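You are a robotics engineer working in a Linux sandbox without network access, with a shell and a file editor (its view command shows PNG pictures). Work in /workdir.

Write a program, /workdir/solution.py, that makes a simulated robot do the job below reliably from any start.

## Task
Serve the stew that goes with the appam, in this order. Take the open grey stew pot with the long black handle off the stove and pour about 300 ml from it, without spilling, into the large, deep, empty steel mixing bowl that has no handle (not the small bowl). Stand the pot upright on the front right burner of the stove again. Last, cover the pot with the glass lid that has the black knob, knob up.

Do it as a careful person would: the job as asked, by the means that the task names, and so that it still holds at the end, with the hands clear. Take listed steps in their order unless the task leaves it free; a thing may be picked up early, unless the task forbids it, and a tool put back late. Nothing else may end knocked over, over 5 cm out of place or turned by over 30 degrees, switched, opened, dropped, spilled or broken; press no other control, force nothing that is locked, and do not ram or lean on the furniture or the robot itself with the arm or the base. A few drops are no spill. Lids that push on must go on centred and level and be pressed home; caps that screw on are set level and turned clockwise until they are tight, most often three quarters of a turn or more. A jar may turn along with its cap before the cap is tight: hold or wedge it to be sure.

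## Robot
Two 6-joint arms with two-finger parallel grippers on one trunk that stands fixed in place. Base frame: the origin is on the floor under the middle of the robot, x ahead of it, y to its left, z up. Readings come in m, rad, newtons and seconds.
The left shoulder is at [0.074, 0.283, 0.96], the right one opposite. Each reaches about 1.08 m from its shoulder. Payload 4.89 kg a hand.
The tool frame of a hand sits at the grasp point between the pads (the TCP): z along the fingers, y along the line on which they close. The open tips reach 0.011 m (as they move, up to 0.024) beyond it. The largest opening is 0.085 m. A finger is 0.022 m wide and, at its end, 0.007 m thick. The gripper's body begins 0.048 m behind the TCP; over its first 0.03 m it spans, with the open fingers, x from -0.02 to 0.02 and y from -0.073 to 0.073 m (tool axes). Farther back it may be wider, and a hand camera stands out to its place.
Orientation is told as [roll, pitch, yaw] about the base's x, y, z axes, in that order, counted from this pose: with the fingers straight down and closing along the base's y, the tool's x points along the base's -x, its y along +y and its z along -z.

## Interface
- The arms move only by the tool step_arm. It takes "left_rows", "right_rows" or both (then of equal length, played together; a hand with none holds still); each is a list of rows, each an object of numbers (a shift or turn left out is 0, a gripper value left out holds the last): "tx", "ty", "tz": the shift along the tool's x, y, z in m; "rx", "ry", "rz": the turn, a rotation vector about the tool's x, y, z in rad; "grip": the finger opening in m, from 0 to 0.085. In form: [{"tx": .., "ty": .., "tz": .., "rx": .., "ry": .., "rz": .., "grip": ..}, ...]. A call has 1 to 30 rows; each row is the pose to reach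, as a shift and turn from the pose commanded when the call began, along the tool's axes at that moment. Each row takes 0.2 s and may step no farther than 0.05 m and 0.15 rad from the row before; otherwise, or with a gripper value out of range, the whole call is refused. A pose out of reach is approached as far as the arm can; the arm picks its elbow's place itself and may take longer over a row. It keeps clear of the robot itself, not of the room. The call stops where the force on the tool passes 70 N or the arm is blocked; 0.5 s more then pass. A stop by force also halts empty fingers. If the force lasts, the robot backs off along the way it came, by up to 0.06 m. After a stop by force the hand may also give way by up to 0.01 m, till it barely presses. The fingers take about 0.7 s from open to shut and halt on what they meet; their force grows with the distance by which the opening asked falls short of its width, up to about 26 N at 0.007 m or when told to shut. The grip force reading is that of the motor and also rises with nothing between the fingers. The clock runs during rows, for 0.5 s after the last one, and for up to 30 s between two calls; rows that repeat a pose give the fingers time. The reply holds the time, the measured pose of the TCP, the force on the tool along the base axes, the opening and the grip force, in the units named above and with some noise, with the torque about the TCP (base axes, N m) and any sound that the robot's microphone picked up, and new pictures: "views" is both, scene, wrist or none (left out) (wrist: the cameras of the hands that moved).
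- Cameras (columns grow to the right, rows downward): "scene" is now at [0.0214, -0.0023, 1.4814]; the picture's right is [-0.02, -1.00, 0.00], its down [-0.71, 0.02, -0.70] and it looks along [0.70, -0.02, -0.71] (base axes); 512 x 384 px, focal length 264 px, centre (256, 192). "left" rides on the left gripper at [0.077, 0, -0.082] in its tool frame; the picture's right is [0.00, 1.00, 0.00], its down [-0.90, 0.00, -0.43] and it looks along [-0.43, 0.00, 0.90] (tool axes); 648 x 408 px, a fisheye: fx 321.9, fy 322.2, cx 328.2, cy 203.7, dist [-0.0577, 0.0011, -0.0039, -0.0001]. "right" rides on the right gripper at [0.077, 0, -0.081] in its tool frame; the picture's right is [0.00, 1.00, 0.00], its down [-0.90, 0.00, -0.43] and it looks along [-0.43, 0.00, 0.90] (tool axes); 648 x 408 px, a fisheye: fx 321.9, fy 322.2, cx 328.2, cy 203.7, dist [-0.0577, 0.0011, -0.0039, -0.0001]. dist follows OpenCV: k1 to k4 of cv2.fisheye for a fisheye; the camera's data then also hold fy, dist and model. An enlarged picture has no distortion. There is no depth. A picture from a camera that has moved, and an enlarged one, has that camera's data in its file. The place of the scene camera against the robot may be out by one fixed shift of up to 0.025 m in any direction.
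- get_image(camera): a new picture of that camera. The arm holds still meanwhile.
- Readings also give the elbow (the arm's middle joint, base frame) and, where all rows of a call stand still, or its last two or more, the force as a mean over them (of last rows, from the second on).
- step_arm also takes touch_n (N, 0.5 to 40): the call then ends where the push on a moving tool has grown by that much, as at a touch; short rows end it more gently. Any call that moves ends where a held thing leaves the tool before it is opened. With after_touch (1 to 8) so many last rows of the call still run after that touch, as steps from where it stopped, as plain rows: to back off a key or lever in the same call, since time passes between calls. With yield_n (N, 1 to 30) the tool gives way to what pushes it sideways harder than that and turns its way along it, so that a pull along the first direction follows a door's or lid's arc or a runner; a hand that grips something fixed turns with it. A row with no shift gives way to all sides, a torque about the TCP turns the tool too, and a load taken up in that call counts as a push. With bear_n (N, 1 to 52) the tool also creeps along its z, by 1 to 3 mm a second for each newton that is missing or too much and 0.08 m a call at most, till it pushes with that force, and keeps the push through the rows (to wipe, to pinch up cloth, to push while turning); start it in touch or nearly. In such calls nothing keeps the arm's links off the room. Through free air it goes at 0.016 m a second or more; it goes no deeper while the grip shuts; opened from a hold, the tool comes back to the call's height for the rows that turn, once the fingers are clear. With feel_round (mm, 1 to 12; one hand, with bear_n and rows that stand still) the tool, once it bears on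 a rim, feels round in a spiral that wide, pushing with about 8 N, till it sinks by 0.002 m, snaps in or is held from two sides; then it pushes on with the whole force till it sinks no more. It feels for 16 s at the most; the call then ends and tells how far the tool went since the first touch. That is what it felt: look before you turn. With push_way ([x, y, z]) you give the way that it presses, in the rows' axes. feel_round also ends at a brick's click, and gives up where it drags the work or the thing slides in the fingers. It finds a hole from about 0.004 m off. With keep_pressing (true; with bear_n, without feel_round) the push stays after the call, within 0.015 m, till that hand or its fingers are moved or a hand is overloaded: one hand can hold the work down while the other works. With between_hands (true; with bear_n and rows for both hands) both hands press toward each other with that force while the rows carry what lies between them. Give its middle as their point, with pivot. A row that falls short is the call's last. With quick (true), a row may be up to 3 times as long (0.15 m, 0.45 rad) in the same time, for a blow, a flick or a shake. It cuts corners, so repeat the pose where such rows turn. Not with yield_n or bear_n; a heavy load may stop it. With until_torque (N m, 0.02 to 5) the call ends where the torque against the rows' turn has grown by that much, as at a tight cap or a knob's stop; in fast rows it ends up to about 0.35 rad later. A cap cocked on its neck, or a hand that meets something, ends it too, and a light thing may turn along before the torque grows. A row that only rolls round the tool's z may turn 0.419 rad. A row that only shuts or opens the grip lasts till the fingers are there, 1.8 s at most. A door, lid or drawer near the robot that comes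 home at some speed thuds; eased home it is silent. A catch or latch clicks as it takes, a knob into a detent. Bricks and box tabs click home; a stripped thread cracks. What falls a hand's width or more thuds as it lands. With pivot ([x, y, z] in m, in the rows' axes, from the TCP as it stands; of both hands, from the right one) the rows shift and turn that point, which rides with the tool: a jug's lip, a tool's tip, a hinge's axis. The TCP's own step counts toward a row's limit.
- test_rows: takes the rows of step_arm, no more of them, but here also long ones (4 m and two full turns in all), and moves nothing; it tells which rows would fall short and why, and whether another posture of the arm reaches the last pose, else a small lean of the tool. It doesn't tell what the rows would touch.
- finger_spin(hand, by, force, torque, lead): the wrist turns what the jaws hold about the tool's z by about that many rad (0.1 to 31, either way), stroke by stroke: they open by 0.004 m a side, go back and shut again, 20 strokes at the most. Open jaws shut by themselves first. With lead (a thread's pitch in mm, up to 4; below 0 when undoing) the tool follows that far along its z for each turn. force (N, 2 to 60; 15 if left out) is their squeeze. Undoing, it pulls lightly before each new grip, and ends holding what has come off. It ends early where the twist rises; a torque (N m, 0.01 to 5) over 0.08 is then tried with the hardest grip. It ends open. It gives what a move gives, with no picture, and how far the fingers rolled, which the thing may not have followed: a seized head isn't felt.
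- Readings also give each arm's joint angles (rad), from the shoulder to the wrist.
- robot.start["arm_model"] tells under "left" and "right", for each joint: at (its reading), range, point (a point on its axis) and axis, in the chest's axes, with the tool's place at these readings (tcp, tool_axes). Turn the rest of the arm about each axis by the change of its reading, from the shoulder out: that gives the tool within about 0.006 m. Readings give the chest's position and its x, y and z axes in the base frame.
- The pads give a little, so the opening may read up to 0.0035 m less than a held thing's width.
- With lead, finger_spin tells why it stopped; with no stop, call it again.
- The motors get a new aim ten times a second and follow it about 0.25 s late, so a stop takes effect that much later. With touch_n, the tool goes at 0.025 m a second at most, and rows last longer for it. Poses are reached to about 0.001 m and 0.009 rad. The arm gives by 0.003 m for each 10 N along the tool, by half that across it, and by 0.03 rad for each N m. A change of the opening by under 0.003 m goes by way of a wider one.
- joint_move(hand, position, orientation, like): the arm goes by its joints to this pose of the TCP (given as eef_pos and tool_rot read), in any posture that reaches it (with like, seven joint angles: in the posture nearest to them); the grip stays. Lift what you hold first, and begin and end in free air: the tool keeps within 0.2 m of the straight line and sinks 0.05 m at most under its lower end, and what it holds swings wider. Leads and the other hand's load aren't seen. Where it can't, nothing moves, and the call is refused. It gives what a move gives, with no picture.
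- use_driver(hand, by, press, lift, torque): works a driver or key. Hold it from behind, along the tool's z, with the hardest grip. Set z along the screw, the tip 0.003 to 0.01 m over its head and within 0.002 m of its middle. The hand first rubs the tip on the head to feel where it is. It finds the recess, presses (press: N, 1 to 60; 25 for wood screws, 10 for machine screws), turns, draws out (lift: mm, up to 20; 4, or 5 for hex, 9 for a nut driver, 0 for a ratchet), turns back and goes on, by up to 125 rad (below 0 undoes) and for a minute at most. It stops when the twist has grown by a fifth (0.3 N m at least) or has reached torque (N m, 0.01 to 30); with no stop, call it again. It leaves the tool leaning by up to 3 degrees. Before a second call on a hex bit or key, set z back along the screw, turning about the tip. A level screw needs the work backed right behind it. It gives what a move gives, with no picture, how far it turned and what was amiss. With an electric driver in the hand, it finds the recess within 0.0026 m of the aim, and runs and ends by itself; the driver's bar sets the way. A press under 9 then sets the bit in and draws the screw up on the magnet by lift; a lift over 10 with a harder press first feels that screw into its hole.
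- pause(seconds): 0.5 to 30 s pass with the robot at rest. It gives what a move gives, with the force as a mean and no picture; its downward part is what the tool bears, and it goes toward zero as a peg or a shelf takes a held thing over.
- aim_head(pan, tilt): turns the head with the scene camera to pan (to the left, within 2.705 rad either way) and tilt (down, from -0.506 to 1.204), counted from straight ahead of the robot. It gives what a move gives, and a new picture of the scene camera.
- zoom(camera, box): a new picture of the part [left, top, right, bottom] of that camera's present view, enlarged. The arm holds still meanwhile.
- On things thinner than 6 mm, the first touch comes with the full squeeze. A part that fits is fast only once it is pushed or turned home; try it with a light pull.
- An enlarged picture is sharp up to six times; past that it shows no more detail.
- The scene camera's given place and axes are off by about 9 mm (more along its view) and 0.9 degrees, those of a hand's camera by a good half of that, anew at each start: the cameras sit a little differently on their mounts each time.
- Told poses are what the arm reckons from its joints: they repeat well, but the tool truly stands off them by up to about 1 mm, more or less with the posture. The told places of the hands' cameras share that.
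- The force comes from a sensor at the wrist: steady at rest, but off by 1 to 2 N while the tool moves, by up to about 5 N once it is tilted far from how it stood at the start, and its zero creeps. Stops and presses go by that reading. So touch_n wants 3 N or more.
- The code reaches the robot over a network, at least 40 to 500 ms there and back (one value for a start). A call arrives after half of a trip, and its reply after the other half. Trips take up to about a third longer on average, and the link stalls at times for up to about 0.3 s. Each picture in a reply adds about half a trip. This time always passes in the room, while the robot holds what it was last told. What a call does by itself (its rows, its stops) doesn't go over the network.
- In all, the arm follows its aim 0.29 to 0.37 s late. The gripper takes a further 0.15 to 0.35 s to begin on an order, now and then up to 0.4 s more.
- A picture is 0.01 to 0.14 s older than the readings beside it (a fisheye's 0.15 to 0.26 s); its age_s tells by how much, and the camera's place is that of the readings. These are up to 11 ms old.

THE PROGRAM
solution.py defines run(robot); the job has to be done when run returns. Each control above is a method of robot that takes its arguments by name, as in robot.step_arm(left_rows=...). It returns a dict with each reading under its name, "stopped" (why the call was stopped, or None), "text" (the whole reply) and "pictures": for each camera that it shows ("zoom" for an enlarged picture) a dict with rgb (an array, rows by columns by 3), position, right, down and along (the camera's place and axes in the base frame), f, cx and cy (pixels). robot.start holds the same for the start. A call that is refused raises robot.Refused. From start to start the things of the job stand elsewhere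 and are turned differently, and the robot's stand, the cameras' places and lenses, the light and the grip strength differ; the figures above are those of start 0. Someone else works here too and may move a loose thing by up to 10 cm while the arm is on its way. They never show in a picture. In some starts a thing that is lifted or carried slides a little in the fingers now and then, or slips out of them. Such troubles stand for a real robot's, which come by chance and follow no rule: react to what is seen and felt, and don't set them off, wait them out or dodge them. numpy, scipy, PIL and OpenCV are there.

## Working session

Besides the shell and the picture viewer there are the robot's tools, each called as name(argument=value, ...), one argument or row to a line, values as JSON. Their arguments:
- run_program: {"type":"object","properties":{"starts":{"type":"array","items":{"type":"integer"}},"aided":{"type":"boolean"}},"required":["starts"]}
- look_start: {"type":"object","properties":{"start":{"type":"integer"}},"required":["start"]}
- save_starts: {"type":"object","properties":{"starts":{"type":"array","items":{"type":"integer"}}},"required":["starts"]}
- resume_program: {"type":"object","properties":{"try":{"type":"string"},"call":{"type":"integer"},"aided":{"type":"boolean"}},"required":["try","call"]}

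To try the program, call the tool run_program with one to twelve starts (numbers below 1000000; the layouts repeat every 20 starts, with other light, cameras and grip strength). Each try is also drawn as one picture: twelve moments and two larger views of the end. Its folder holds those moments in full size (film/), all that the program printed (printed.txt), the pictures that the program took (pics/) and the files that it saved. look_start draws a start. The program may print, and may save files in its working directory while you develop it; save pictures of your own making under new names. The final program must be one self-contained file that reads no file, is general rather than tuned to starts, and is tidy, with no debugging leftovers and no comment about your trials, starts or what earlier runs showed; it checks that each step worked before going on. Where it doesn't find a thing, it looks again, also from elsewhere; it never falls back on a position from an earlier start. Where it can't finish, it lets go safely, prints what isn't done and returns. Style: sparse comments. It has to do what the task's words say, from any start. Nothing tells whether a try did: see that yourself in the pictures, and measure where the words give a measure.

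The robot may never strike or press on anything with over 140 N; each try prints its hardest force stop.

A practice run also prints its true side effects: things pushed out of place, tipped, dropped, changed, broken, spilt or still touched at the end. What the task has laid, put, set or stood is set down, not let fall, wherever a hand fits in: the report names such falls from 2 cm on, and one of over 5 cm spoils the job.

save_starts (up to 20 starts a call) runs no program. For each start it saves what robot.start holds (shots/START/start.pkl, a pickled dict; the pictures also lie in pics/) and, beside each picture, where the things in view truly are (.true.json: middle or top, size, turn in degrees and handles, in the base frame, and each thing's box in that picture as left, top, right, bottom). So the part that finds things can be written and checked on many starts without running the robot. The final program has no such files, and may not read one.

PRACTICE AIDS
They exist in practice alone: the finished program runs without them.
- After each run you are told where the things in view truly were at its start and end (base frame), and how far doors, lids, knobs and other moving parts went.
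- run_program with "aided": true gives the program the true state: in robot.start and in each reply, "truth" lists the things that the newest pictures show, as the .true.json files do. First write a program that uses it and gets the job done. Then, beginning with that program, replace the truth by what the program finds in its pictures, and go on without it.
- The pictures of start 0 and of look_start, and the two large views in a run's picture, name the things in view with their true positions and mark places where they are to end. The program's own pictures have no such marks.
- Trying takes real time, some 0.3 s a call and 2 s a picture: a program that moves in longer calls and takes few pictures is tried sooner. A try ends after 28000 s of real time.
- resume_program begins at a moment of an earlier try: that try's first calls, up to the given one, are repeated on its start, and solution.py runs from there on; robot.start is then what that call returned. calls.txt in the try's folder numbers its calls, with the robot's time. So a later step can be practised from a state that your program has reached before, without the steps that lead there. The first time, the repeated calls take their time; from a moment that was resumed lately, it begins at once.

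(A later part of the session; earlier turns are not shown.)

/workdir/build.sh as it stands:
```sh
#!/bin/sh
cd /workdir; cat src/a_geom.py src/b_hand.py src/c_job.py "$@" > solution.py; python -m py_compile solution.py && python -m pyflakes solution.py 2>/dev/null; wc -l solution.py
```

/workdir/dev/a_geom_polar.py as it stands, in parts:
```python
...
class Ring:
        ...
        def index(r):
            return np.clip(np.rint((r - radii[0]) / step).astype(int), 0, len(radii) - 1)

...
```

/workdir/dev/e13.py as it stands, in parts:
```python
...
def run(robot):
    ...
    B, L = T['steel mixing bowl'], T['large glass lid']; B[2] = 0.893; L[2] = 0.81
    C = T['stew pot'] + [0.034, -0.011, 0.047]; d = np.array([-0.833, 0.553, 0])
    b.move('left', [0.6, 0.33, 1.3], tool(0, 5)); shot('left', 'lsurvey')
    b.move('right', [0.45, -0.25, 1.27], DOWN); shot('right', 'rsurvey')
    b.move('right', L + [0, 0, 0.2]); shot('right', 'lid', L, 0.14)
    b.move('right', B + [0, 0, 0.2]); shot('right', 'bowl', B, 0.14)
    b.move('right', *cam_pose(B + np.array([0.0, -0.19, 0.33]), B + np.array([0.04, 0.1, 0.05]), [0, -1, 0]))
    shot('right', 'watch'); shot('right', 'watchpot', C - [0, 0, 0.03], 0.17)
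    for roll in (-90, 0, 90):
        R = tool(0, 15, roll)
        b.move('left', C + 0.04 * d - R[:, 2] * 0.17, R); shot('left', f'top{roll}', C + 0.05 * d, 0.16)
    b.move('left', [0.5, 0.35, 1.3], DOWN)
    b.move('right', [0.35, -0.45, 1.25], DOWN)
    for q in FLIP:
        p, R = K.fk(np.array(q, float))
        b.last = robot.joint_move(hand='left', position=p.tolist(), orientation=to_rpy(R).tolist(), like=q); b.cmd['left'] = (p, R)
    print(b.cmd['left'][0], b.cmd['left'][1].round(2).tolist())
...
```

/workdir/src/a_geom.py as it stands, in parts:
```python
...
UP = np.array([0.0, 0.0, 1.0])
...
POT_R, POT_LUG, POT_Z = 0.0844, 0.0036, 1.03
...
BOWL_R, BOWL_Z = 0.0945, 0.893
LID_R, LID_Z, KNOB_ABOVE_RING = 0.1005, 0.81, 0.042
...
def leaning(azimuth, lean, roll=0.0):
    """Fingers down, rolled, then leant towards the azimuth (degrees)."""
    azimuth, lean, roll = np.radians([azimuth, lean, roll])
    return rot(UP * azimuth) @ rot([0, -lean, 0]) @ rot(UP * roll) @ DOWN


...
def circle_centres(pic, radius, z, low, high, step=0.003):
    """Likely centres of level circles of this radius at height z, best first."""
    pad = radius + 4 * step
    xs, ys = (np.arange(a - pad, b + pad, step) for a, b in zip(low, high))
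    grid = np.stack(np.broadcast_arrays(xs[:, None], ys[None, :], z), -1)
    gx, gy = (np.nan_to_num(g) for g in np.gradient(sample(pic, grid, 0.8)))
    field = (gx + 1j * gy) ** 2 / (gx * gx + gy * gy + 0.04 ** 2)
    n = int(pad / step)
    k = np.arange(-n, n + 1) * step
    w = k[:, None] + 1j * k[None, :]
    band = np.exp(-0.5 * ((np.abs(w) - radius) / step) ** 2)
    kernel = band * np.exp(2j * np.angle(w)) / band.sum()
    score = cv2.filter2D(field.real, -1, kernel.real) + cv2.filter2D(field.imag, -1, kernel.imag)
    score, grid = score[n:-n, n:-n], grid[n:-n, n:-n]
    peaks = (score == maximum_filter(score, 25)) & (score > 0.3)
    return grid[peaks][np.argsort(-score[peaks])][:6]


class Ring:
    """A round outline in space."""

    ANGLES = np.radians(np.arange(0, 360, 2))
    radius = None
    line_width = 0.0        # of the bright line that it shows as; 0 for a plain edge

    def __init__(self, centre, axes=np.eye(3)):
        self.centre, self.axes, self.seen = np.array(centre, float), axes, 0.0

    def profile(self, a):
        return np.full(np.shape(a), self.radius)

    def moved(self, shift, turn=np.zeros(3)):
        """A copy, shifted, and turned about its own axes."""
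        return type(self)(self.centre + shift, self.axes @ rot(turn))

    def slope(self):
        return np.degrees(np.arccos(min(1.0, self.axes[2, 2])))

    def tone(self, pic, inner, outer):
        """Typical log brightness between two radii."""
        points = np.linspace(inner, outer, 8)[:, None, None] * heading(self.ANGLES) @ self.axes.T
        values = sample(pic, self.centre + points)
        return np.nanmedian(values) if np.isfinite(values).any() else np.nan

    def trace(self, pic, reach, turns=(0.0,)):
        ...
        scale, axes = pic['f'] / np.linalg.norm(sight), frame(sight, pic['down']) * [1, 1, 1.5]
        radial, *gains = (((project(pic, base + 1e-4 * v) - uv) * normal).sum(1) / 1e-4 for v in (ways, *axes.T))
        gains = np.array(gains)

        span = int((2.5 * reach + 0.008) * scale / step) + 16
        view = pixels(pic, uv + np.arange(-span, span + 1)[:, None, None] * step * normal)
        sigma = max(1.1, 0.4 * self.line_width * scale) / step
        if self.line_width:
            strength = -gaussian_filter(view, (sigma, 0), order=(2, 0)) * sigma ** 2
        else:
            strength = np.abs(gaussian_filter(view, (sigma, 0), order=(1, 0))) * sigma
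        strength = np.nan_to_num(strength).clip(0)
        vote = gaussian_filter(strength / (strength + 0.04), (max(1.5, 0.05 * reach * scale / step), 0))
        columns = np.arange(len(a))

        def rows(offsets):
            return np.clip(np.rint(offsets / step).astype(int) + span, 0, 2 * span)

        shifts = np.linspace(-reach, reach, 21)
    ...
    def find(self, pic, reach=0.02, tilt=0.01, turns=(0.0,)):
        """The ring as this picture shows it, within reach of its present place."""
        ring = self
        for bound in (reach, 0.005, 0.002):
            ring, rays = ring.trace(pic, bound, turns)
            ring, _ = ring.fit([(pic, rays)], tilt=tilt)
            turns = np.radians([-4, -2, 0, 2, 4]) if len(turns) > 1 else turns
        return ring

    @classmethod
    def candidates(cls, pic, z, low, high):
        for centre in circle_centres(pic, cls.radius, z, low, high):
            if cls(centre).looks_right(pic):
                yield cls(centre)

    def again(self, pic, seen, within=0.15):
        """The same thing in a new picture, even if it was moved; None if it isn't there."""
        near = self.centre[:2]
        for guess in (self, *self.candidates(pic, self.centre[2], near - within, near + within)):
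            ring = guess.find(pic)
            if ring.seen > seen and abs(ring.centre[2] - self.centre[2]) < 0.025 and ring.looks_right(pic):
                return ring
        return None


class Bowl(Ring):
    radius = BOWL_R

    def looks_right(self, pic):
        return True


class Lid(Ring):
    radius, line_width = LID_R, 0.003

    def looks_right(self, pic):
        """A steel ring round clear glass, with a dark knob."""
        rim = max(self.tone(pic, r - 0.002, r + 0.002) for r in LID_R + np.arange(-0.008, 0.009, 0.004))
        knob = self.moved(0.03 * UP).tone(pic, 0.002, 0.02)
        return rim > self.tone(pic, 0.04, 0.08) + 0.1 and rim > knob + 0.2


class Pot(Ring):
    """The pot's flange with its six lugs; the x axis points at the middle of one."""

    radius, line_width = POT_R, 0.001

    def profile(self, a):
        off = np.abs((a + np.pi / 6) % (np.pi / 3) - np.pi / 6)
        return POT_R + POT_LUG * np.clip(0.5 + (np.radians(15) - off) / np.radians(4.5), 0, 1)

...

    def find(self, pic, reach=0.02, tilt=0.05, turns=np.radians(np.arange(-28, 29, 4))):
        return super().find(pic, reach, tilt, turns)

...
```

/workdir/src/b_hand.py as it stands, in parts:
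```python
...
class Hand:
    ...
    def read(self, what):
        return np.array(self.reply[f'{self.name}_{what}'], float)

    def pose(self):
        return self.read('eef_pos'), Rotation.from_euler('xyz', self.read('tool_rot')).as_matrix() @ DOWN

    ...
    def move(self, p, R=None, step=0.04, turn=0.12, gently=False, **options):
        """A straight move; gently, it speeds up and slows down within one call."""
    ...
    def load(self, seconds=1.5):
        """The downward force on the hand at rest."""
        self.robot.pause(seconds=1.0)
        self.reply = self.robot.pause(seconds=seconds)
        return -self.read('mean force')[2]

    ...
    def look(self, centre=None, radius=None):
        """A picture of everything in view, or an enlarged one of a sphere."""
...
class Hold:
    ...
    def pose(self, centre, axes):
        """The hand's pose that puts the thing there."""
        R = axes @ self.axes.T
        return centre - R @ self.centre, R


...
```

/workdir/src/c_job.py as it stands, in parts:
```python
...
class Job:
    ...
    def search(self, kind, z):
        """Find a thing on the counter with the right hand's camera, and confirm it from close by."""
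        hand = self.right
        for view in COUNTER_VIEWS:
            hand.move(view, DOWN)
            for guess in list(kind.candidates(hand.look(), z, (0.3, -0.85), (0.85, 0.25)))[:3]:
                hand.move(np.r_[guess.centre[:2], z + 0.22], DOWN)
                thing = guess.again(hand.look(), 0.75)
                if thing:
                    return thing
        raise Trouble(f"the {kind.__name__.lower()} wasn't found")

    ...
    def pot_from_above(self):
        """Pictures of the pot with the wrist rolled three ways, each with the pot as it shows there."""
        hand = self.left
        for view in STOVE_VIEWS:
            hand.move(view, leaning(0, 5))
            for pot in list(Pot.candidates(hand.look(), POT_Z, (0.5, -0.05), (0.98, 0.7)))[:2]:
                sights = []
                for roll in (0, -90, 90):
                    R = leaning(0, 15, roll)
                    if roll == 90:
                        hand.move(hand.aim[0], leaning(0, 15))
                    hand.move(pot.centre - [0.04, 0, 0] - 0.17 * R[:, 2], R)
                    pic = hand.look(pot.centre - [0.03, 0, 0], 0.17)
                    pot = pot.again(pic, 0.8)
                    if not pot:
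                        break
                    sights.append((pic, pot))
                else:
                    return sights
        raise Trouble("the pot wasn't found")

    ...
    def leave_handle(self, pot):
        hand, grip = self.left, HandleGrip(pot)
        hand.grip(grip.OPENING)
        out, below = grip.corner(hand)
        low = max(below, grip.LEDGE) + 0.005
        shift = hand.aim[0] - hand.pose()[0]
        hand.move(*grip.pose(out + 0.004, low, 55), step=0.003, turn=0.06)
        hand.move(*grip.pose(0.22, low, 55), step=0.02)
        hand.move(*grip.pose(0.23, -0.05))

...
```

```bash
cd /workdir; python - <<'E'
s = open('src/a_geom.py').read()
i = s.index('    def again'); j = s.index('class Lid')
s = s[:i] + '''    def again(self, pic, seen, within=0.15):
        """The same thing in a new picture, even if it was moved; None if it isn't there."""
        near, z = self.centre[:2], self.centre[2]
        guesses = [self, *self.candidates(pic, z, near - within, near + within)][:3]
        rings = [ring for ring in (guess.find(pic) for guess in guesses)
                 if ring.seen > seen and abs(ring.centre[2] - z) < 0.025 and ring.looks_right(pic)]
        return max(rings, key=lambda ring: ring.seen, default=None)


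class Bowl(Ring):
    radius = BOWL_R

    def looks_right(self, pic):
        """A broad steel rim, and nothing white inside."""
        rim = self.tone(pic, 0.086, 0.092)
        return rim > self.tone(pic, 0.102, 0.12) + 0.3 and rim > self.tone(pic, 0.01, 0.05) - 0.7


''' + s[j:]
open('src/a_geom.py','w').write(s)
s = open('src/c_job.py').read()
s = s.replace("for roll in (0, -90, 90):", "for roll in (-90, 0, 90):").replace("""                    if roll == 90:
                        hand.move(hand.aim[0], leaning(0, 15))
""", "").replace("        shift = hand.aim[0] - hand.pose()[0]\n", "")
open('src/c_job.py','w').write(s)
E
cat > dev/t_lid.py <<'E'
import pickle, sys, time
exec(open('src/a_geom.py').read())
np.set_printoptions(precision=1, suppress=True, linewidth=170)
rng = np.random.default_rng(0)
for s in (0,1,3,4,5,8,12,15):
    D = pickle.load(open(f'runs/020_start{s}/data.pkl','rb'))
    for k in D: D[k]['tool']=np.eye(3)
    T = {x['name']: np.array(x['centre']) for k in D for x in D[k]['truth']}
    B, L = T['steel mixing bowl'], T['large glass lid']; B[2] = 0.893; L[2] = 0.81
    C = T['stew pot'] + [0.034, -0.011, 0.045]
    for kind, X, ks, lo, hi in ((Lid, L, ('rsurvey','lid'), (0.3,-0.85),(0.85,0.25)), (Bowl, B, ('rsurvey','bowl','watch'),(0.3,-0.85),(0.85,0.25)), (Pot, C, ('lsurvey','top-90','side','watchpot'),(0.5,-0.05),(0.98,0.7))):
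        print(s, kind.__name__, [((c.centre-X)*1000)[:2].round().tolist() for c in kind.candidates(D[ks[0]], X[2], lo, hi)], end=' ')
        for k in ks[1:]:
            t0=time.time()
            r = kind(X+[*rng.uniform(-.08,.08,2),0]).again(D[k], 0.5)
            print('|', k, r and ((r.centre-X)*1000), r and round(r.seen,2), r and round(r.slope(),1), end=' ')
            if r and kind is Bowl: print(np.round([r.tone(D[k],.086,.092)-r.tone(D[k],.102,.12), r.tone(D[k],.086,.092)-r.tone(D[k],.01,.05)],2).tolist(), end='')
        print()
E
python dev/t_lid.py
```

```text
0 Lid [[-4.0, -0.0], [305.0, 396.0]] | lid [-5.4  1.1 -2.1] 0.94 0.7 
0 Bowl [[-9.0, -3.0], [231.0, -489.0], [195.0, -888.0], [-51.0, -387.0]] | bowl [-6.8  1.5  1.2] 0.97 0.5 [0.8399999737739563, 0.019999999552965164]| watch [ 0.7 -0.6  8.6] 0.73 1.7 [1.2400000095367432, 0.20999999344348907]
0 Pot [[8.0, -3.0], [-58.0, 342.0], [-70.0, -393.0]] | top-90 [1.6 1.3 2.9] 0.98 1.9 | side [13.4 -5.9 -4.6] 0.66 0.5 | watchpot None None None 
1 Lid [[-2.0, 1.0]] | lid [-3.7  2.9  0.8] 0.94 0.3 
1 Bowl [[-7.0, 4.0]] | bowl None None None | watch [ 1.2 -1.8  8.1] 0.85 1.3 [1.1399999856948853, 0.10999999940395355]
1 Pot [[12.0, -8.0], [-57.0, 346.0], [-267.0, -275.0]] | top-90 [-5.4 -3.8 -0.5] 0.98 1.6 | side [-2.8  5.7 -4.3] 1.0 1.3 | watchpot [-81.9  89.4  14.7] 0.59 1.4 
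3 Lid [[-4.0, 9.0]] | lid [-3.4  7.  -0.6] 0.94 1.0 
3 Bowl [[-2.0, 11.0]] | bowl [-5.6 10.4  3.3] 0.97 0.7 [0.9599999785423279, 0.029999999329447746]| watch [ 8.2 -2.6  9.8] 0.76 0.9 [1.2000000476837158, 0.17000000178813934]
3 Pot [[4.0, -0.0], [-50.0, 354.0], [-203.0, -177.0]] | top-90 [ 6.7  2.4 -0.3] 0.98 1.8 | side [-10.6 -13.9   9.8] 0.62 0.6 | watchpot [  4.  -16.4  13. ] 0.78 1.8 
4 Lid [[-12.0, 1.0], [129.0, 436.0]] | lid [ -2.7  -3.  -16.9] 0.91 0.2 
4 Bowl [[-13.0, -9.0]] | bowl None None None | watch [-1.7 11.8  0.9] 0.81 2.0 [1.2000000476837158, 0.18000000715255737]
4 Pot [[12.0, -9.0], [-48.0, 351.0], [-240.0, -183.0]] | top-90 [ 1.4 -5.7 -2. ] 0.98 2.1 | side [ 3.   0.3 -3.7] 1.0 1.4 | watchpot [-78.6 128.8  10.6] 0.61 0.8 
5 Lid [[10.0, -4.0], [322.0, -229.0]] | lid [ 3.2 -0.9  2. ] 0.92 0.2 
5 Bowl [[6.0, -4.0], [267.0, -289.0], [357.0, -493.0]] | bowl [2.  1.  5.8] 0.99 0.9 [0.8899999856948853, 0.029999999329447746]| watch [-0.9 -6.6  0.2] 0.68 1.3 [1.2000000476837158, 0.20000000298023224]
5 Pot [[10.0, -5.0], [-44.0, 349.0]] | top-90 [-1.2  2.9  8.9] 0.67 2.5 | side [-1.3 -0.3 -1.4] 1.0 2.0 | watchpot None None None 
8 Lid [[5.0, 8.0], [59.0, 272.0]] | lid [0.6 5.8 2.5] 0.86 0.5 
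8 Bowl [[1.0, 9.0]] | bowl None None None | watch [ 6.3 -8.2  6.5] 0.87 0.8 [1.1799999475479126, 0.15000000596046448]
8 Pot [[15.0, 5.0], [-252.0, -232.0]] | top-90 [-1.4  4.3 17. ] 0.68 0.8 | side [-8.6  1.5  2.9] 1.0 1.7 | watchpot [-47.3 175.2  -8.4] 0.53 0.0 
12 Lid [[-2.0, -3.0]] | lid [-1.2 -0.5 -7.4] 0.99 0.9 
12 Bowl [[-3.0, -9.0], [225.0, -66.0], [192.0, -900.0], [321.0, -510.0]] | bowl [-2.   1.6 -3.3] 1.0 0.5 [0.9200000166893005, 0.019999999552965164]| watch [-1.4  2.6  4.5] 0.71 1.2 [1.2699999809265137, 0.23000000417232513]
12 Pot [[-23.0, -9.0], [-47.0, 336.0], [-68.0, -393.0]] | top-90 [ 1.7  2.2 -4.7] 0.97 1.9 | side [5.3 1.  1.9] 1.0 2.1 | watchpot None None None 
15 Lid [[-2.0, -3.0]] | lid [-1.6 -0.9 -2.9] 0.97 0.5 
15 Bowl [[-2.0, -5.0], [214.0, 22.0]] | bowl [-2.5 -0.4  0.5] 0.98 0.9 [0.9700000286102295, 0.019999999552965164]| watch [-1.6 -3.4  6.6] 0.81 0.2 [1.2100000381469727, 0.1599999964237213]
15 Pot [[-4.0, -5.0], [-55.0, 352.0], [-229.0, -221.0]] | top-90 [ 3.6  5.2 -2.6] 0.96 1.1 | side [ 6.  -0.1  4.5] 1.0 1.0 | watchpot [-87.6  67.4  14.5] 0.67 1.2 
```

```bash
cd /workdir; python - <<'E'
s = open('src/a_geom.py').read()
s = s.replace("""            strength = -gaussian_filter(view, (sigma, 0), order=(2, 0)) * sigma ** 2
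""", """            view, gap = gaussian_filter(view, (0.6 * sigma, 0)), int(2.2 * sigma)
            strength = 0.5 * (view - np.maximum(np.roll(view, gap, 0), np.roll(view, -gap, 0)))
""")
open('src/a_geom.py','w').write(s)
E
cat > dev/t_pot.py <<'E'
import pickle, sys, time
exec(open('src/a_geom.py').read())
np.set_printoptions(precision=1, suppress=True, linewidth=200)
rng = np.random.default_rng(0)
for s in (0,1,3,4,5,8,12,15):
    D = pickle.load(open(f'runs/020_start{s}/data.pkl','rb'))
    for k in D: D[k]['tool']=np.eye(3)
    T = {x['name']: np.array(x['centre']) for k in D for x in D[k]['truth']}
    C = T['stew pot'] + [0.034, -0.011, 0.045]
    print(s, end=' ')
    for k in ('top-90','top0','top90','side','watchpot'):
        rs = [Pot(C+[*rng.uniform(-.016,.016,2),0]).find(D[k], 0.03) for _ in range(5)]
        print(k, [int(r.seen*100) for r in rs], end=' ')
    print()
    B = T['steel mixing bowl']; B[2]=0.893
    if s in (1,4,8):
        pic=D['bowl']
        for c in circle_centres(pic, BOWL_R, 0.893, B[:2]-0.15, B[:2]+0.15):
            b=Bowl(c); r=b.find(pic); print('   ', (c-B)*1000, b.looks_right(pic), (r.centre-B)*1000, r.seen, r.looks_right(pic))
E
python dev/t_pot.py
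```

```text
0 top-90 [97, 96, 97, 97, 97] top0 [96, 96, 96, 96, 96] top90 [95, 95, 95, 95, 95] side [90, 89, 90, 89, 90] watchpot [73, 73, 73, 72, 73] 
1 top-90 [99, 99, 99, 99, 99] top0 [96, 96, 96, 96, 96] top90 [93, 93, 93, 93, 93] side [93, 92, 92, 92, 92] watchpot [75, 62, 52, 52, 49] 
    [-4.5  4.5  0. ] True [-6.4  4.   4.3] 0.9833333333333333 True
3 top-90 [96, 96, 96, 96, 96] top0 [96, 96, 96, 96, 96] top90 [98, 98, 98, 98, 98] side [93, 92, 64, 92, 92] watchpot [79, 81, 69, 51, 52] 
4 top-90 [95, 95, 95, 95, 95] top0 [92, 92, 92, 92, 92] top90 [96, 96, 96, 96, 96] side [82, 82, 82, 82, 82] watchpot [76, 76, 76, 76, 75] 
    [-16.5  13.5   0. ] False [ -4.1  -3.1 -11.7] 0.9944444444444445 True
5 top-90 [98, 98, 98, 98, 98] top0 [96, 96, 96, 96, 96] top90 [96, 96, 96, 96, 96] side [91, 91, 91, 91, 91] watchpot [78, 79, 46, 78, 78] 
8 top-90 [96, 96, 96, 96, 96] top0 [96, 96, 96, 96, 96] top90 [96, 96, 96, 96, 96] side [88, 90, 88, 88, 90] watchpot [59, 57, 55, 56, 48] 
    [1.5 4.5 0. ] True [  8.2   6.4 -27.9] 0.7111111111111111 True
12 top-90 [95, 95, 95, 95, 95] top0 [96, 96, 96, 96, 96] top90 [95, 95, 95, 95, 95] side [91, 91, 91, 91, 91] watchpot [81, 81, 53, 80, 52] 
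15 top-90 [95, 95, 95, 95, 95] top0 [92, 93, 92, 92, 92] top90 [97, 97, 97, 97, 97] side [88, 88, 88, 88, 88] watchpot [75, 75, 53, 53, 55] 
```

```bash
cd /workdir; python - <<'E'
s = open('src/a_geom.py').read()
s = s.replace("strength = np.abs(gaussian_filter(view, (sigma, 0), order=(1, 0))) * sigma", "strength = -gaussian_filter(view, (sigma, 0), order=(1, 0)) * sigma")
s = s.replace("# of the bright line that it shows as; 0 for a plain edge", "# of the bright line that it shows as; 0 for the edge of a bright thing")
i = s.index('    @classmethod'); j = s.index('class Bowl')
s = s[:i] + '''    @classmethod
    def spot(cls, pic, z, low, high, seen, guesses=()):
        """Such things at about height z in this area, the most clearly seen first."""
        guesses = [*guesses, *map(cls, circle_centres(pic, cls.radius, z, low, high))]
        rings = [ring for ring in (guess.find(pic) for guess in guesses)
                 if ring.seen > seen and abs(ring.centre[2] - z) < 0.03 and ring.looks_right(pic)]
        return sorted(rings, key=lambda ring: -ring.seen)

    def again(self, pic, seen):
        """The same thing in a new picture, even if it was moved; None if it isn't there."""
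        near = self.centre[:2]
        return next(iter(self.spot(pic, self.centre[2], near - 0.13, near + 0.13, seen, [self])), None)


''' + s[j:]
s = s.replace("def find(self, pic, reach=0.02, tilt=0.05, turns=np.radians(np.arange(-28, 29, 4))):", "def find(self, pic, reach=0.03, tilt=0.05, turns=np.radians(np.arange(-28, 29, 4))):")
s = s.replace("[np.argsort(-score[peaks])][:6]", "[np.argsort(-score[peaks])][:5]")
open('src/a_geom.py','w').write(s)
s = open('src/c_job.py').read()
s = s.replace("for guess in list(kind.candidates(hand.look(), z, (0.3, -0.85), (0.85, 0.25)))[:3]:", "for guess in kind.spot(hand.look(), z, (0.3, -0.85), (0.85, 0.25), 0.5):")
s = s.replace("for pot in list(Pot.candidates(hand.look(), POT_Z, (0.5, -0.05), (0.98, 0.7)))[:2]:", "for pot in Pot.spot(hand.look(), POT_Z, (0.5, -0.05), (0.98, 0.7), 0.5):")
open('src/c_job.py','w').write(s)
E
cat > dev/t_lid.py <<'E'
import pickle, sys, time
exec(open('src/a_geom.py').read())
np.set_printoptions(precision=1, suppress=True, linewidth=170)
rng = np.random.default_rng(0)
for s in (0,1,3,4,5,8,12,15):
    D = pickle.load(open(f'runs/020_start{s}/data.pkl','rb'))
    for k in D: D[k]['tool']=np.eye(3)
    T = {x['name']: np.array(x['centre']) for k in D for x in D[k]['truth']}
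    B, L = T['steel mixing bowl'], T['large glass lid']; B[2] = 0.893; L[2] = 0.81
    C = T['stew pot'] + [0.034, -0.011, 0.045]
    for kind, X, ks, lo, hi in ((Lid, L, ('rsurvey','lid'), (0.3,-0.85),(0.85,0.25)), (Bowl, B, ('rsurvey','bowl','watch'),(0.3,-0.85),(0.85,0.25)), (Pot, C, ('lsurvey','top-90','side'),(0.5,-0.05),(0.98,0.7))):
        t0=time.time()
        print(s, kind.__name__, [(((c.centre-X)*1000).round().tolist(), round(float(c.seen),2)) for c in kind.spot(D[ks[0]], X[2], lo, hi, 0.4)], round(time.time()-t0,1), end=' ')
        for k in ks[1:]:
            r = kind(X+[*rng.uniform(-.08,.08,2),0]).again(D[k], 0.5)
            print('|', k, r and ((r.centre-X)*1000), r and round(r.seen,2), r and round(r.slope(),1), end=' ')
        print()
E
python dev/t_lid.py; sed -i 's/Pot(c, axes)/Pot(c, axes)/' dev/t_pot.py
```

```text
0 Lid [([-5.0, -2.0, -10.0], 0.77), ([25.0, 447.0, 23.0], 0.65)] 1.0 | lid [-5.6  0.8 -4.8] 0.97 0.9 
0 Bowl [([-11.0, -5.0, 5.0], 0.78)] 0.9 | bowl [-6.7  1.5  1.2] 0.98 0.3 | watch [ 0.7 -0.7  9.2] 0.86 1.5 
0 Pot [([3.0, 1.0, -2.0], 0.72)] 1.8 | top-90 [1.7 1.1 2.5] 0.97 1.8 | side [-0.3 -0.6  1.6] 0.9 2.3 
1 Lid [([-1.0, -1.0, -7.0], 0.79)] 0.7 | lid [-3.6  2.6 -1.4] 0.96 0.9 
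1 Bowl [([-10.0, 0.0, 8.0], 0.98)] 0.7 | bowl [-6.4  4.   4.3] 0.98 0.7 | watch [ 1.  -2.   8.6] 0.87 1.2 
1 Pot [([8.0, -7.0, -3.0], 0.66)] 1.6 | top-90 [-5.3 -3.9 -0.7] 0.99 1.6 | side [-2.4  5.7 -4.6] 0.93 1.3 
3 Lid [([-2.0, 7.0, -8.0], 0.92)] 0.8 | lid [-3.2  7.  -2.5] 0.96 0.9 
3 Bowl [([-6.0, 6.0, 9.0], 1.0), ([183.0, -55.0, 13.0], 0.77), ([203.0, -488.0, -19.0], 0.43)] 0.8 | bowl [-5.6 10.4  3.3] 0.97 0.7 | watch [ 8.3 -2.4  9.7] 0.82 0.9 
3 Pot [([4.0, 3.0, -7.0], 0.65)] 1.5 | top-90 [ 7.   2.2 -1.2] 0.96 1.8 | side [ 4.1 -8.9  2.3] 0.93 2.7 
4 Lid [([1.0, -3.0, -27.0], 0.86)] 1.0 | lid [ -2.4  -3.5 -20. ] 0.98 0.9 
4 Bowl [([-12.0, -7.0, -5.0], 0.87)] 0.7 | bowl [ -4.1  -3.1 -11.7] 0.99 0.4 | watch [-1.6 11.8  1. ] 0.87 2.0 
4 Pot [([12.0, -5.0, -8.0], 0.52)] 1.4 | top-90 [ 1.7 -6.1 -3.3] 0.96 2.0 | side [ 4.6  0.3 -5.2] 0.82 1.5 
5 Lid [([8.0, -6.0, -3.0], 0.8), ([341.0, -242.0, -21.0], 0.51)] 1.1 | lid [ 3.3 -1.2 -0.5] 0.96 1.4 
5 Bowl [([3.0, -8.0, 9.0], 0.87), ([242.0, -50.0, 19.0], 0.69)] 0.8 | bowl [2.  1.  5.8] 0.99 0.9 | watch [-1.5 -7.7  3.9] 0.86 0.2 
5 Pot [([6.0, -1.0, -4.0], 0.7)] 1.6 | top-90 [-0.6 -1.1  0.7] 0.98 2.0 | side [-0.  -0.4 -2.5] 0.92 2.0 
8 Lid [([4.0, 6.0, -5.0], 0.86)] 0.4 | lid [0.9 5.6 0.9] 1.0 1.3 
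8 Bowl [([-5.0, 3.0, 13.0], 0.97)] 0.5 | bowl [-1.2  5.8  6.5] 0.97 0.8 | watch [ 6.4 -8.   6.2] 0.86 0.8 
8 Pot [([6.0, -1.0, 5.0], 0.65)] 2.1 | top-90 [-0.9  1.7  9.7] 0.96 2.1 | side [-7.7  1.4  2.1] 0.89 1.7 
12 Lid [([0.0, -7.0, -13.0], 0.78)] 0.9 | lid [ -1.2  -0.8 -10.2] 0.96 0.6 
12 Bowl [([-3.0, -8.0, -4.0], 0.83), ([220.0, -69.0, 7.0], 0.66)] 0.8 | bowl [-2.   1.6 -3.3] 1.0 0.5 | watch [-1.1  3.1  3.7] 0.86 1.4 
12 Pot [([4.0, -1.0, -13.0], 0.57)] 1.6 | top-90 [ 2.   1.8 -5.9] 0.95 1.9 | side [6.6 0.9 0.8] 0.91 2.1 
15 Lid [([-0.0, -11.0, -8.0], 0.87)] 0.7 | lid [-1.7 -0.9 -5.4] 0.96 1.0 
15 Bowl [([-4.0, -6.0, 5.0], 1.0), ([204.0, 19.0, 10.0], 0.71)] 0.7 | bowl [-2.5 -0.4  0.5] 0.98 0.9 | watch [-1.4 -3.   5.7] 0.82 0.6 
15 Pot [([-2.0, -2.0, -8.0], 0.66)] 1.3 | top-90 [ 3.7  5.1 -3. ] 0.96 1.1 | side [ 6.6 -0.1  4.1] 0.89 1.0 
```

```bash
cd /workdir; python - <<'E'
s = open('src/a_geom.py').read()
s = s.replace("return rim > self.tone(pic, 0.102, 0.12) + 0.3 and", "return rim > self.tone(pic, 0.102, 0.12) + 0.55 and")
i = s.index('        """A steel ring round clear glass'); j = s.index('class Pot')
s = s[:i] + '''        """A steel ring round clear glass, with a dark knob."""
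        rim, glass = self.tone(pic, LID_R - 0.001, LID_R + 0.001), self.tone(pic, 0.04, 0.08)
        knob = self.moved(0.03 * UP).tone(pic, 0.002, 0.02)
        return rim > max(glass, knob) + 0.2 and glass < self.tone(pic, 0.11, 0.13) + 0.6


''' + s[j:]
open('src/a_geom.py','w').write(s)
s = open('src/c_job.py').read()
s = s.replace("(0.98, 0.7), 0.5):", "(0.98, 0.7), 0.35):")
open('src/c_job.py','w').write(s)
E
python dev/t_lid.py | cut -c1-110; ./build.sh dev/debug.py
```

```text
0 Lid [([-5.0, -2.0, -10.0], 0.77)] 0.8 | lid [-5.6  0.8 -4.8] 0.97 0.9 
0 Bowl [([-11.0, -5.0, 5.0], 0.78)] 0.8 | bowl [-6.7  1.5  1.2] 0.98 0.3 | watch [ 0.7 -0.7  9.2] 0.86 1.5 
0 Pot [([3.0, 1.0, -2.0], 0.72)] 1.8 | top-90 [1.7 1.1 2.5] 0.97 1.8 | side [-0.3 -0.6  1.6] 0.9 2.3 
1 Lid [([-1.0, -1.0, -7.0], 0.79)] 0.6 | lid [-3.6  2.6 -1.4] 0.96 0.9 
1 Bowl [([-10.0, 0.0, 8.0], 0.98)] 0.6 | bowl [-6.4  4.   4.3] 0.98 0.7 | watch [ 1.  -2.   8.6] 0.87 1.2 
1 Pot [([8.0, -7.0, -3.0], 0.66)] 1.6 | top-90 [-5.3 -3.9 -0.7] 0.99 1.6 | side [-2.4  5.7 -4.6] 0.93 1.3 
3 Lid [([-2.0, 7.0, -8.0], 0.92)] 0.8 | lid [-3.2  7.  -2.5] 0.96 0.9 
3 Bowl [([-6.0, 6.0, 9.0], 1.0)] 0.9 | bowl [-5.6 10.4  3.3] 0.97 0.7 | watch [ 8.3 -2.4  9.7] 0.82 0.9 
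3 Pot [([4.0, 3.0, -7.0], 0.65)] 1.5 | top-90 [ 7.   2.2 -1.2] 0.96 1.8 | side [ 4.1 -8.9  2.3] 0.93 2.7 
4 Lid [([1.0, -3.0, -27.0], 0.86)] 0.8 | lid [ -2.4  -3.5 -20. ] 0.98 0.9 
4 Bowl [([-12.0, -7.0, -5.0], 0.87)] 0.8 | bowl [ -4.1  -3.1 -11.7] 0.99 0.4 | watch [-1.6 11.8  1. ] 0.87 2.0
4 Pot [([12.0, -5.0, -8.0], 0.52)] 2.0 | top-90 [ 1.7 -6.1 -3.3] 0.96 2.0 | side [ 4.6  0.3 -5.2] 0.82 1.5 
5 Lid [([8.0, -6.0, -3.0], 0.8)] 1.1 | lid [ 3.3 -1.2 -0.5] 0.96 1.4 
5 Bowl [([3.0, -8.0, 9.0], 0.87)] 1.0 | bowl [2.  1.  5.8] 0.99 0.9 | watch [-1.5 -7.7  3.9] 0.86 0.2 
5 Pot [([6.0, -1.0, -4.0], 0.7)] 1.7 | top-90 [-0.6 -1.1  0.7] 0.98 2.0 | side [-0.  -0.4 -2.5] 0.92 2.0 
8 Lid [([4.0, 6.0, -5.0], 0.86)] 0.4 | lid [0.9 5.6 0.9] 1.0 1.3 
8 Bowl [([-5.0, 3.0, 13.0], 0.97)] 0.6 | bowl [-1.2  5.8  6.5] 0.97 0.8 | watch [ 6.4 -8.   6.2] 0.86 0.8 
8 Pot [([6.0, -1.0, 5.0], 0.65)] 2.1 | top-90 [-0.9  1.7  9.7] 0.96 2.1 | side [-7.7  1.4  2.1] 0.89 1.7 
12 Lid [([0.0, -7.0, -13.0], 0.78)] 0.7 | lid [ -1.2  -0.8 -10.2] 0.96 0.6 
12 Bowl [([-3.0, -8.0, -4.0], 0.83)] 0.9 | bowl [-2.   1.6 -3.3] 1.0 0.5 | watch [-1.1  3.1  3.7] 0.86 1.4 
12 Pot [([4.0, -1.0, -13.0], 0.57)] 1.8 | top-90 [ 2.   1.8 -5.9] 0.95 1.9 | side [6.6 0.9 0.8] 0.91 2.1 
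15 Lid [([-0.0, -11.0, -8.0], 0.87)] 0.6 | lid [-1.7 -0.9 -5.4] 0.96 1.0 
15 Bowl [([-4.0, -6.0, 5.0], 1.0)] 0.7 | bowl [-2.5 -0.4  0.5] 0.98 0.9 | watch [-1.4 -3.   5.7] 0.82 0.6 
15 Pot [([-2.0, -2.0, -8.0], 0.66)] 1.4 | top-90 [ 3.7  5.1 -3. ] 0.96 1.1 | side [ 6.6 -0.1  4.1] 0.89 1.0 
831 solution.py
```

```bash
cd /workdir; ls runs | tail -5; wc -l solution.py src/*.py dev/debug.py; python -c "import ast;ast.parse(open('solution.py').read())"
```

```text
020_start15
020_start3
020_start4
020_start5
020_start8
  831 solution.py
  297 src/a_geom.py
  146 src/b_hand.py
  350 src/c_job.py
   38 dev/debug.py
 1662 total
```

run_program(
  starts=[0,5,15,17],
)

```text
start 0: the program ran to its end; ended at 223 s after 99 calls; force stops 0; side effects: none; picture: runs/021_start0/film.png
truly, at the start (base frame, m): stew pot middle [0.743, 0.354, 0.985], turned -90.0 degrees; steel mixing bowl middle [0.545, 0.046, 0.847], turned 88.0 degrees; large glass lid middle [0.531, -0.365, 0.829], turned -78.0 degrees; front right burner knob middle [0.616, 0.34, 0.854], turned to 0.0 degrees (shut 0.0, open 150.0)
truly, at the end (base frame, m): stew pot middle [0.757, 0.357, 0.985], turned -90.0 degrees; steel mixing bowl middle [0.545, 0.046, 0.847], turned 88.0 degrees; large glass lid middle [0.531, -0.365, 0.829], turned -78.0 degrees
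truly, parts that move: front right burner knob turns from 0 (shut) to 150 (open) degrees: 0 at the start, 0 to 0 on the way, 0 at the end; back right burner knob turns from 0 (shut) to 150 (open) degrees: 0 at the start, 0 to 0 on the way, 0 at the end; back left burner knob turns from 0 (shut) to 150 (open) degrees: 150 at the start, 150 to 150 on the way, 150 at the end; front left burner knob turns from 0 (shut) to 150 (open) degrees: 0 at the start, 0 to 0 on the way, 0 at the end
poured about 299 ml
Stopped: left hand: a pose is out of reach. Not done: covering the pot.

start 5: the program ran to its end; ended at 221 s after 116 calls; force stops 0; side effects: none; picture: runs/021_start5/film.png
truly, at the start (base frame, m): stew pot middle [0.693, 0.305, 0.985], turned -90.0 degrees; steel mixing bowl middle [0.494, -0.013, 0.847], turned -84.0 degrees; large glass lid middle [0.49, -0.304, 0.829], turned 28.0 degrees; front right burner knob middle [0.566, 0.29, 0.854], turned to 0.0 degrees (shut 0.0, open 150.0); back right burner knob middle [0.566, 0.41, 0.854], turned to 0.0 degrees (shut 0.0, open 150.0); pan support middle [0.742, 0.3, 0.917], turned -44.0 degrees; burner head middle [0.742, 0.3, 0.909], turned 48.0 degrees
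truly, at the end (base frame, m): stew pot middle [0.708, 0.311, 0.985], turned -91.0 degrees; steel mixing bowl middle [0.494, -0.013, 0.847], turned -84.0 degrees; large glass lid middle [0.741, 0.299, 1.052], turned 76.0 degrees; pan support middle [0.742, 0.3, 0.917], turned -44.0 degrees; burner head middle [0.742, 0.3, 0.909], turned 48.0 degrees; pan support middle [0.977, 0.3, 0.916], turned -60.0 degrees; burner head middle [0.977, 0.3, 0.909], turned 0.0 degrees; front right burner knob middle [0.566, 0.29, 0.854], turned to 0.0 degrees (shut 0.0, open 150.0); back right burner knob middle [0.566, 0.41, 0.854], turned to 0.0 degrees (shut 0.0, open 150.0); appam pan middle [0.778, -0.035, 0.826], turned -90.0 degrees; fluted dinner plate middle [0.708, 0.671, 0.949], turned -90.0 degrees; appam pancake middle [0.706, 0.675, 0.948]
truly, parts that move: front right burner knob turns from 0 (shut) to 150 (open) degrees: 0 at the start, 0 to 0 on the way, 0 at the end; back right burner knob turns from 0 (shut) to 150 (open) degrees: 0 at the start, 0 to 0 on the way, 0 at the end; back left burner knob turns from 0 (shut) to 150 (open) degrees: 150 at the start, 150 to 150 on the way, 150 at the end; front left burner knob turns from 0 (shut) to 150 (open) degrees: 0 at the start, 0 to 0 on the way, 0 at the end; top drawer slides from 0 (shut) to 475 (open) mm: 0 at the start, 0 to 0 on the way, 0 at the end; second drawer slides from 0 (shut) to 475 (open) mm: 0 at the start, 0 to 0 on the way, 0 at the end
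poured about 321 ml

start 15: the program ran to its end; ended at 245 s after 111 calls; force stops 0; side effects: none; picture: runs/021_start15/film.png
truly, at the start (base frame, m): stew pot middle [0.743, 0.254, 0.985], turned -90.0 degrees; steel mixing bowl middle [0.571, -0.129, 0.847], turned 87.0 degrees; large glass lid middle [0.547, -0.566, 0.829], turned -47.0 degrees
truly, at the end (base frame, m): stew pot middle [0.757, 0.263, 0.985], turned -91.0 degrees; steel mixing bowl middle [0.571, -0.129, 0.847], turned 87.0 degrees; large glass lid middle [0.547, -0.368, 0.829], turned -47.0 degrees
truly, parts that move: back right burner knob turns from 0 (shut) to 150 (open) degrees: 0 at the start, 0 to 0 on the way, 0 at the end; front right burner knob turns from 0 (shut) to 150 (open) degrees: 0 at the start, 0 to 0 on the way, 0 at the end; back left burner knob turns from 0 (shut) to 150 (open) degrees: 150 at the start, 150 to 150 on the way, 150 at the end; front left burner knob turns from 0 (shut) to 150 (open) degrees: 0 at the start, 0 to 0 on the way, 0 at the end; top drawer slides from 0 (shut) to 475 (open) mm: 0 at the start, 0 to 0 on the way, 0 at the end; second drawer slides from 0 (shut) to 475 (open) mm: 0 at the start, 0 to 0 on the way, 0 at the end
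poured about 346 ml
Stopped: left hand: a pose is out of reach. Not done: covering the pot.

start 17: the program ran to its end; ended at 241 s after 125 calls; force stops 0; side effects: none; picture: runs/021_start17/film.png
truly, at the start (base frame, m): stew pot middle [0.793, 0.354, 0.985], turned -90.0 degrees; steel mixing bowl middle [0.577, 0.056, 0.847], turned 159.0 degrees; large glass lid middle [0.607, -0.475, 0.829], turned -98.0 degrees
truly, at the end (base frame, m): stew pot middle [0.806, 0.358, 0.985], turned -90.0 degrees; steel mixing bowl middle [0.577, 0.056, 0.847], turned 159.0 degrees; large glass lid middle [0.578, -0.35, 0.829], turned -102.0 degrees
truly, parts that move: front right burner knob turns from 0 (shut) to 150 (open) degrees: 0 at the start, 0 to 0 on the way, 0 at the end; back right burner knob turns from 0 (shut) to 150 (open) degrees: 0 at the start, 0 to 0 on the way, 0 at the end; back left burner knob turns from 0 (shut) to 150 (open) degrees: 150 at the start, 150 to 150 on the way, 150 at the end; front left burner knob turns from 0 (shut) to 150 (open) degrees: 0 at the start, 0 to 0 on the way, 0 at the end; top drawer slides from 0 (shut) to 475 (open) mm: 0 at the start, 0 to 0 on the way, 0 at the end; left grocery cupboard door turns from 0 (shut) to 108 (open) degrees: 0 at the start, 0 to 0 on the way, 0 at the end; second drawer slides from 0 (shut) to 475 (open) mm: 0 at the start, 0 to 0 on the way, 0 at the end
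poured about 346 ml
Stopped: left hand: a pose is out of reach. Not done: covering the pot.
```

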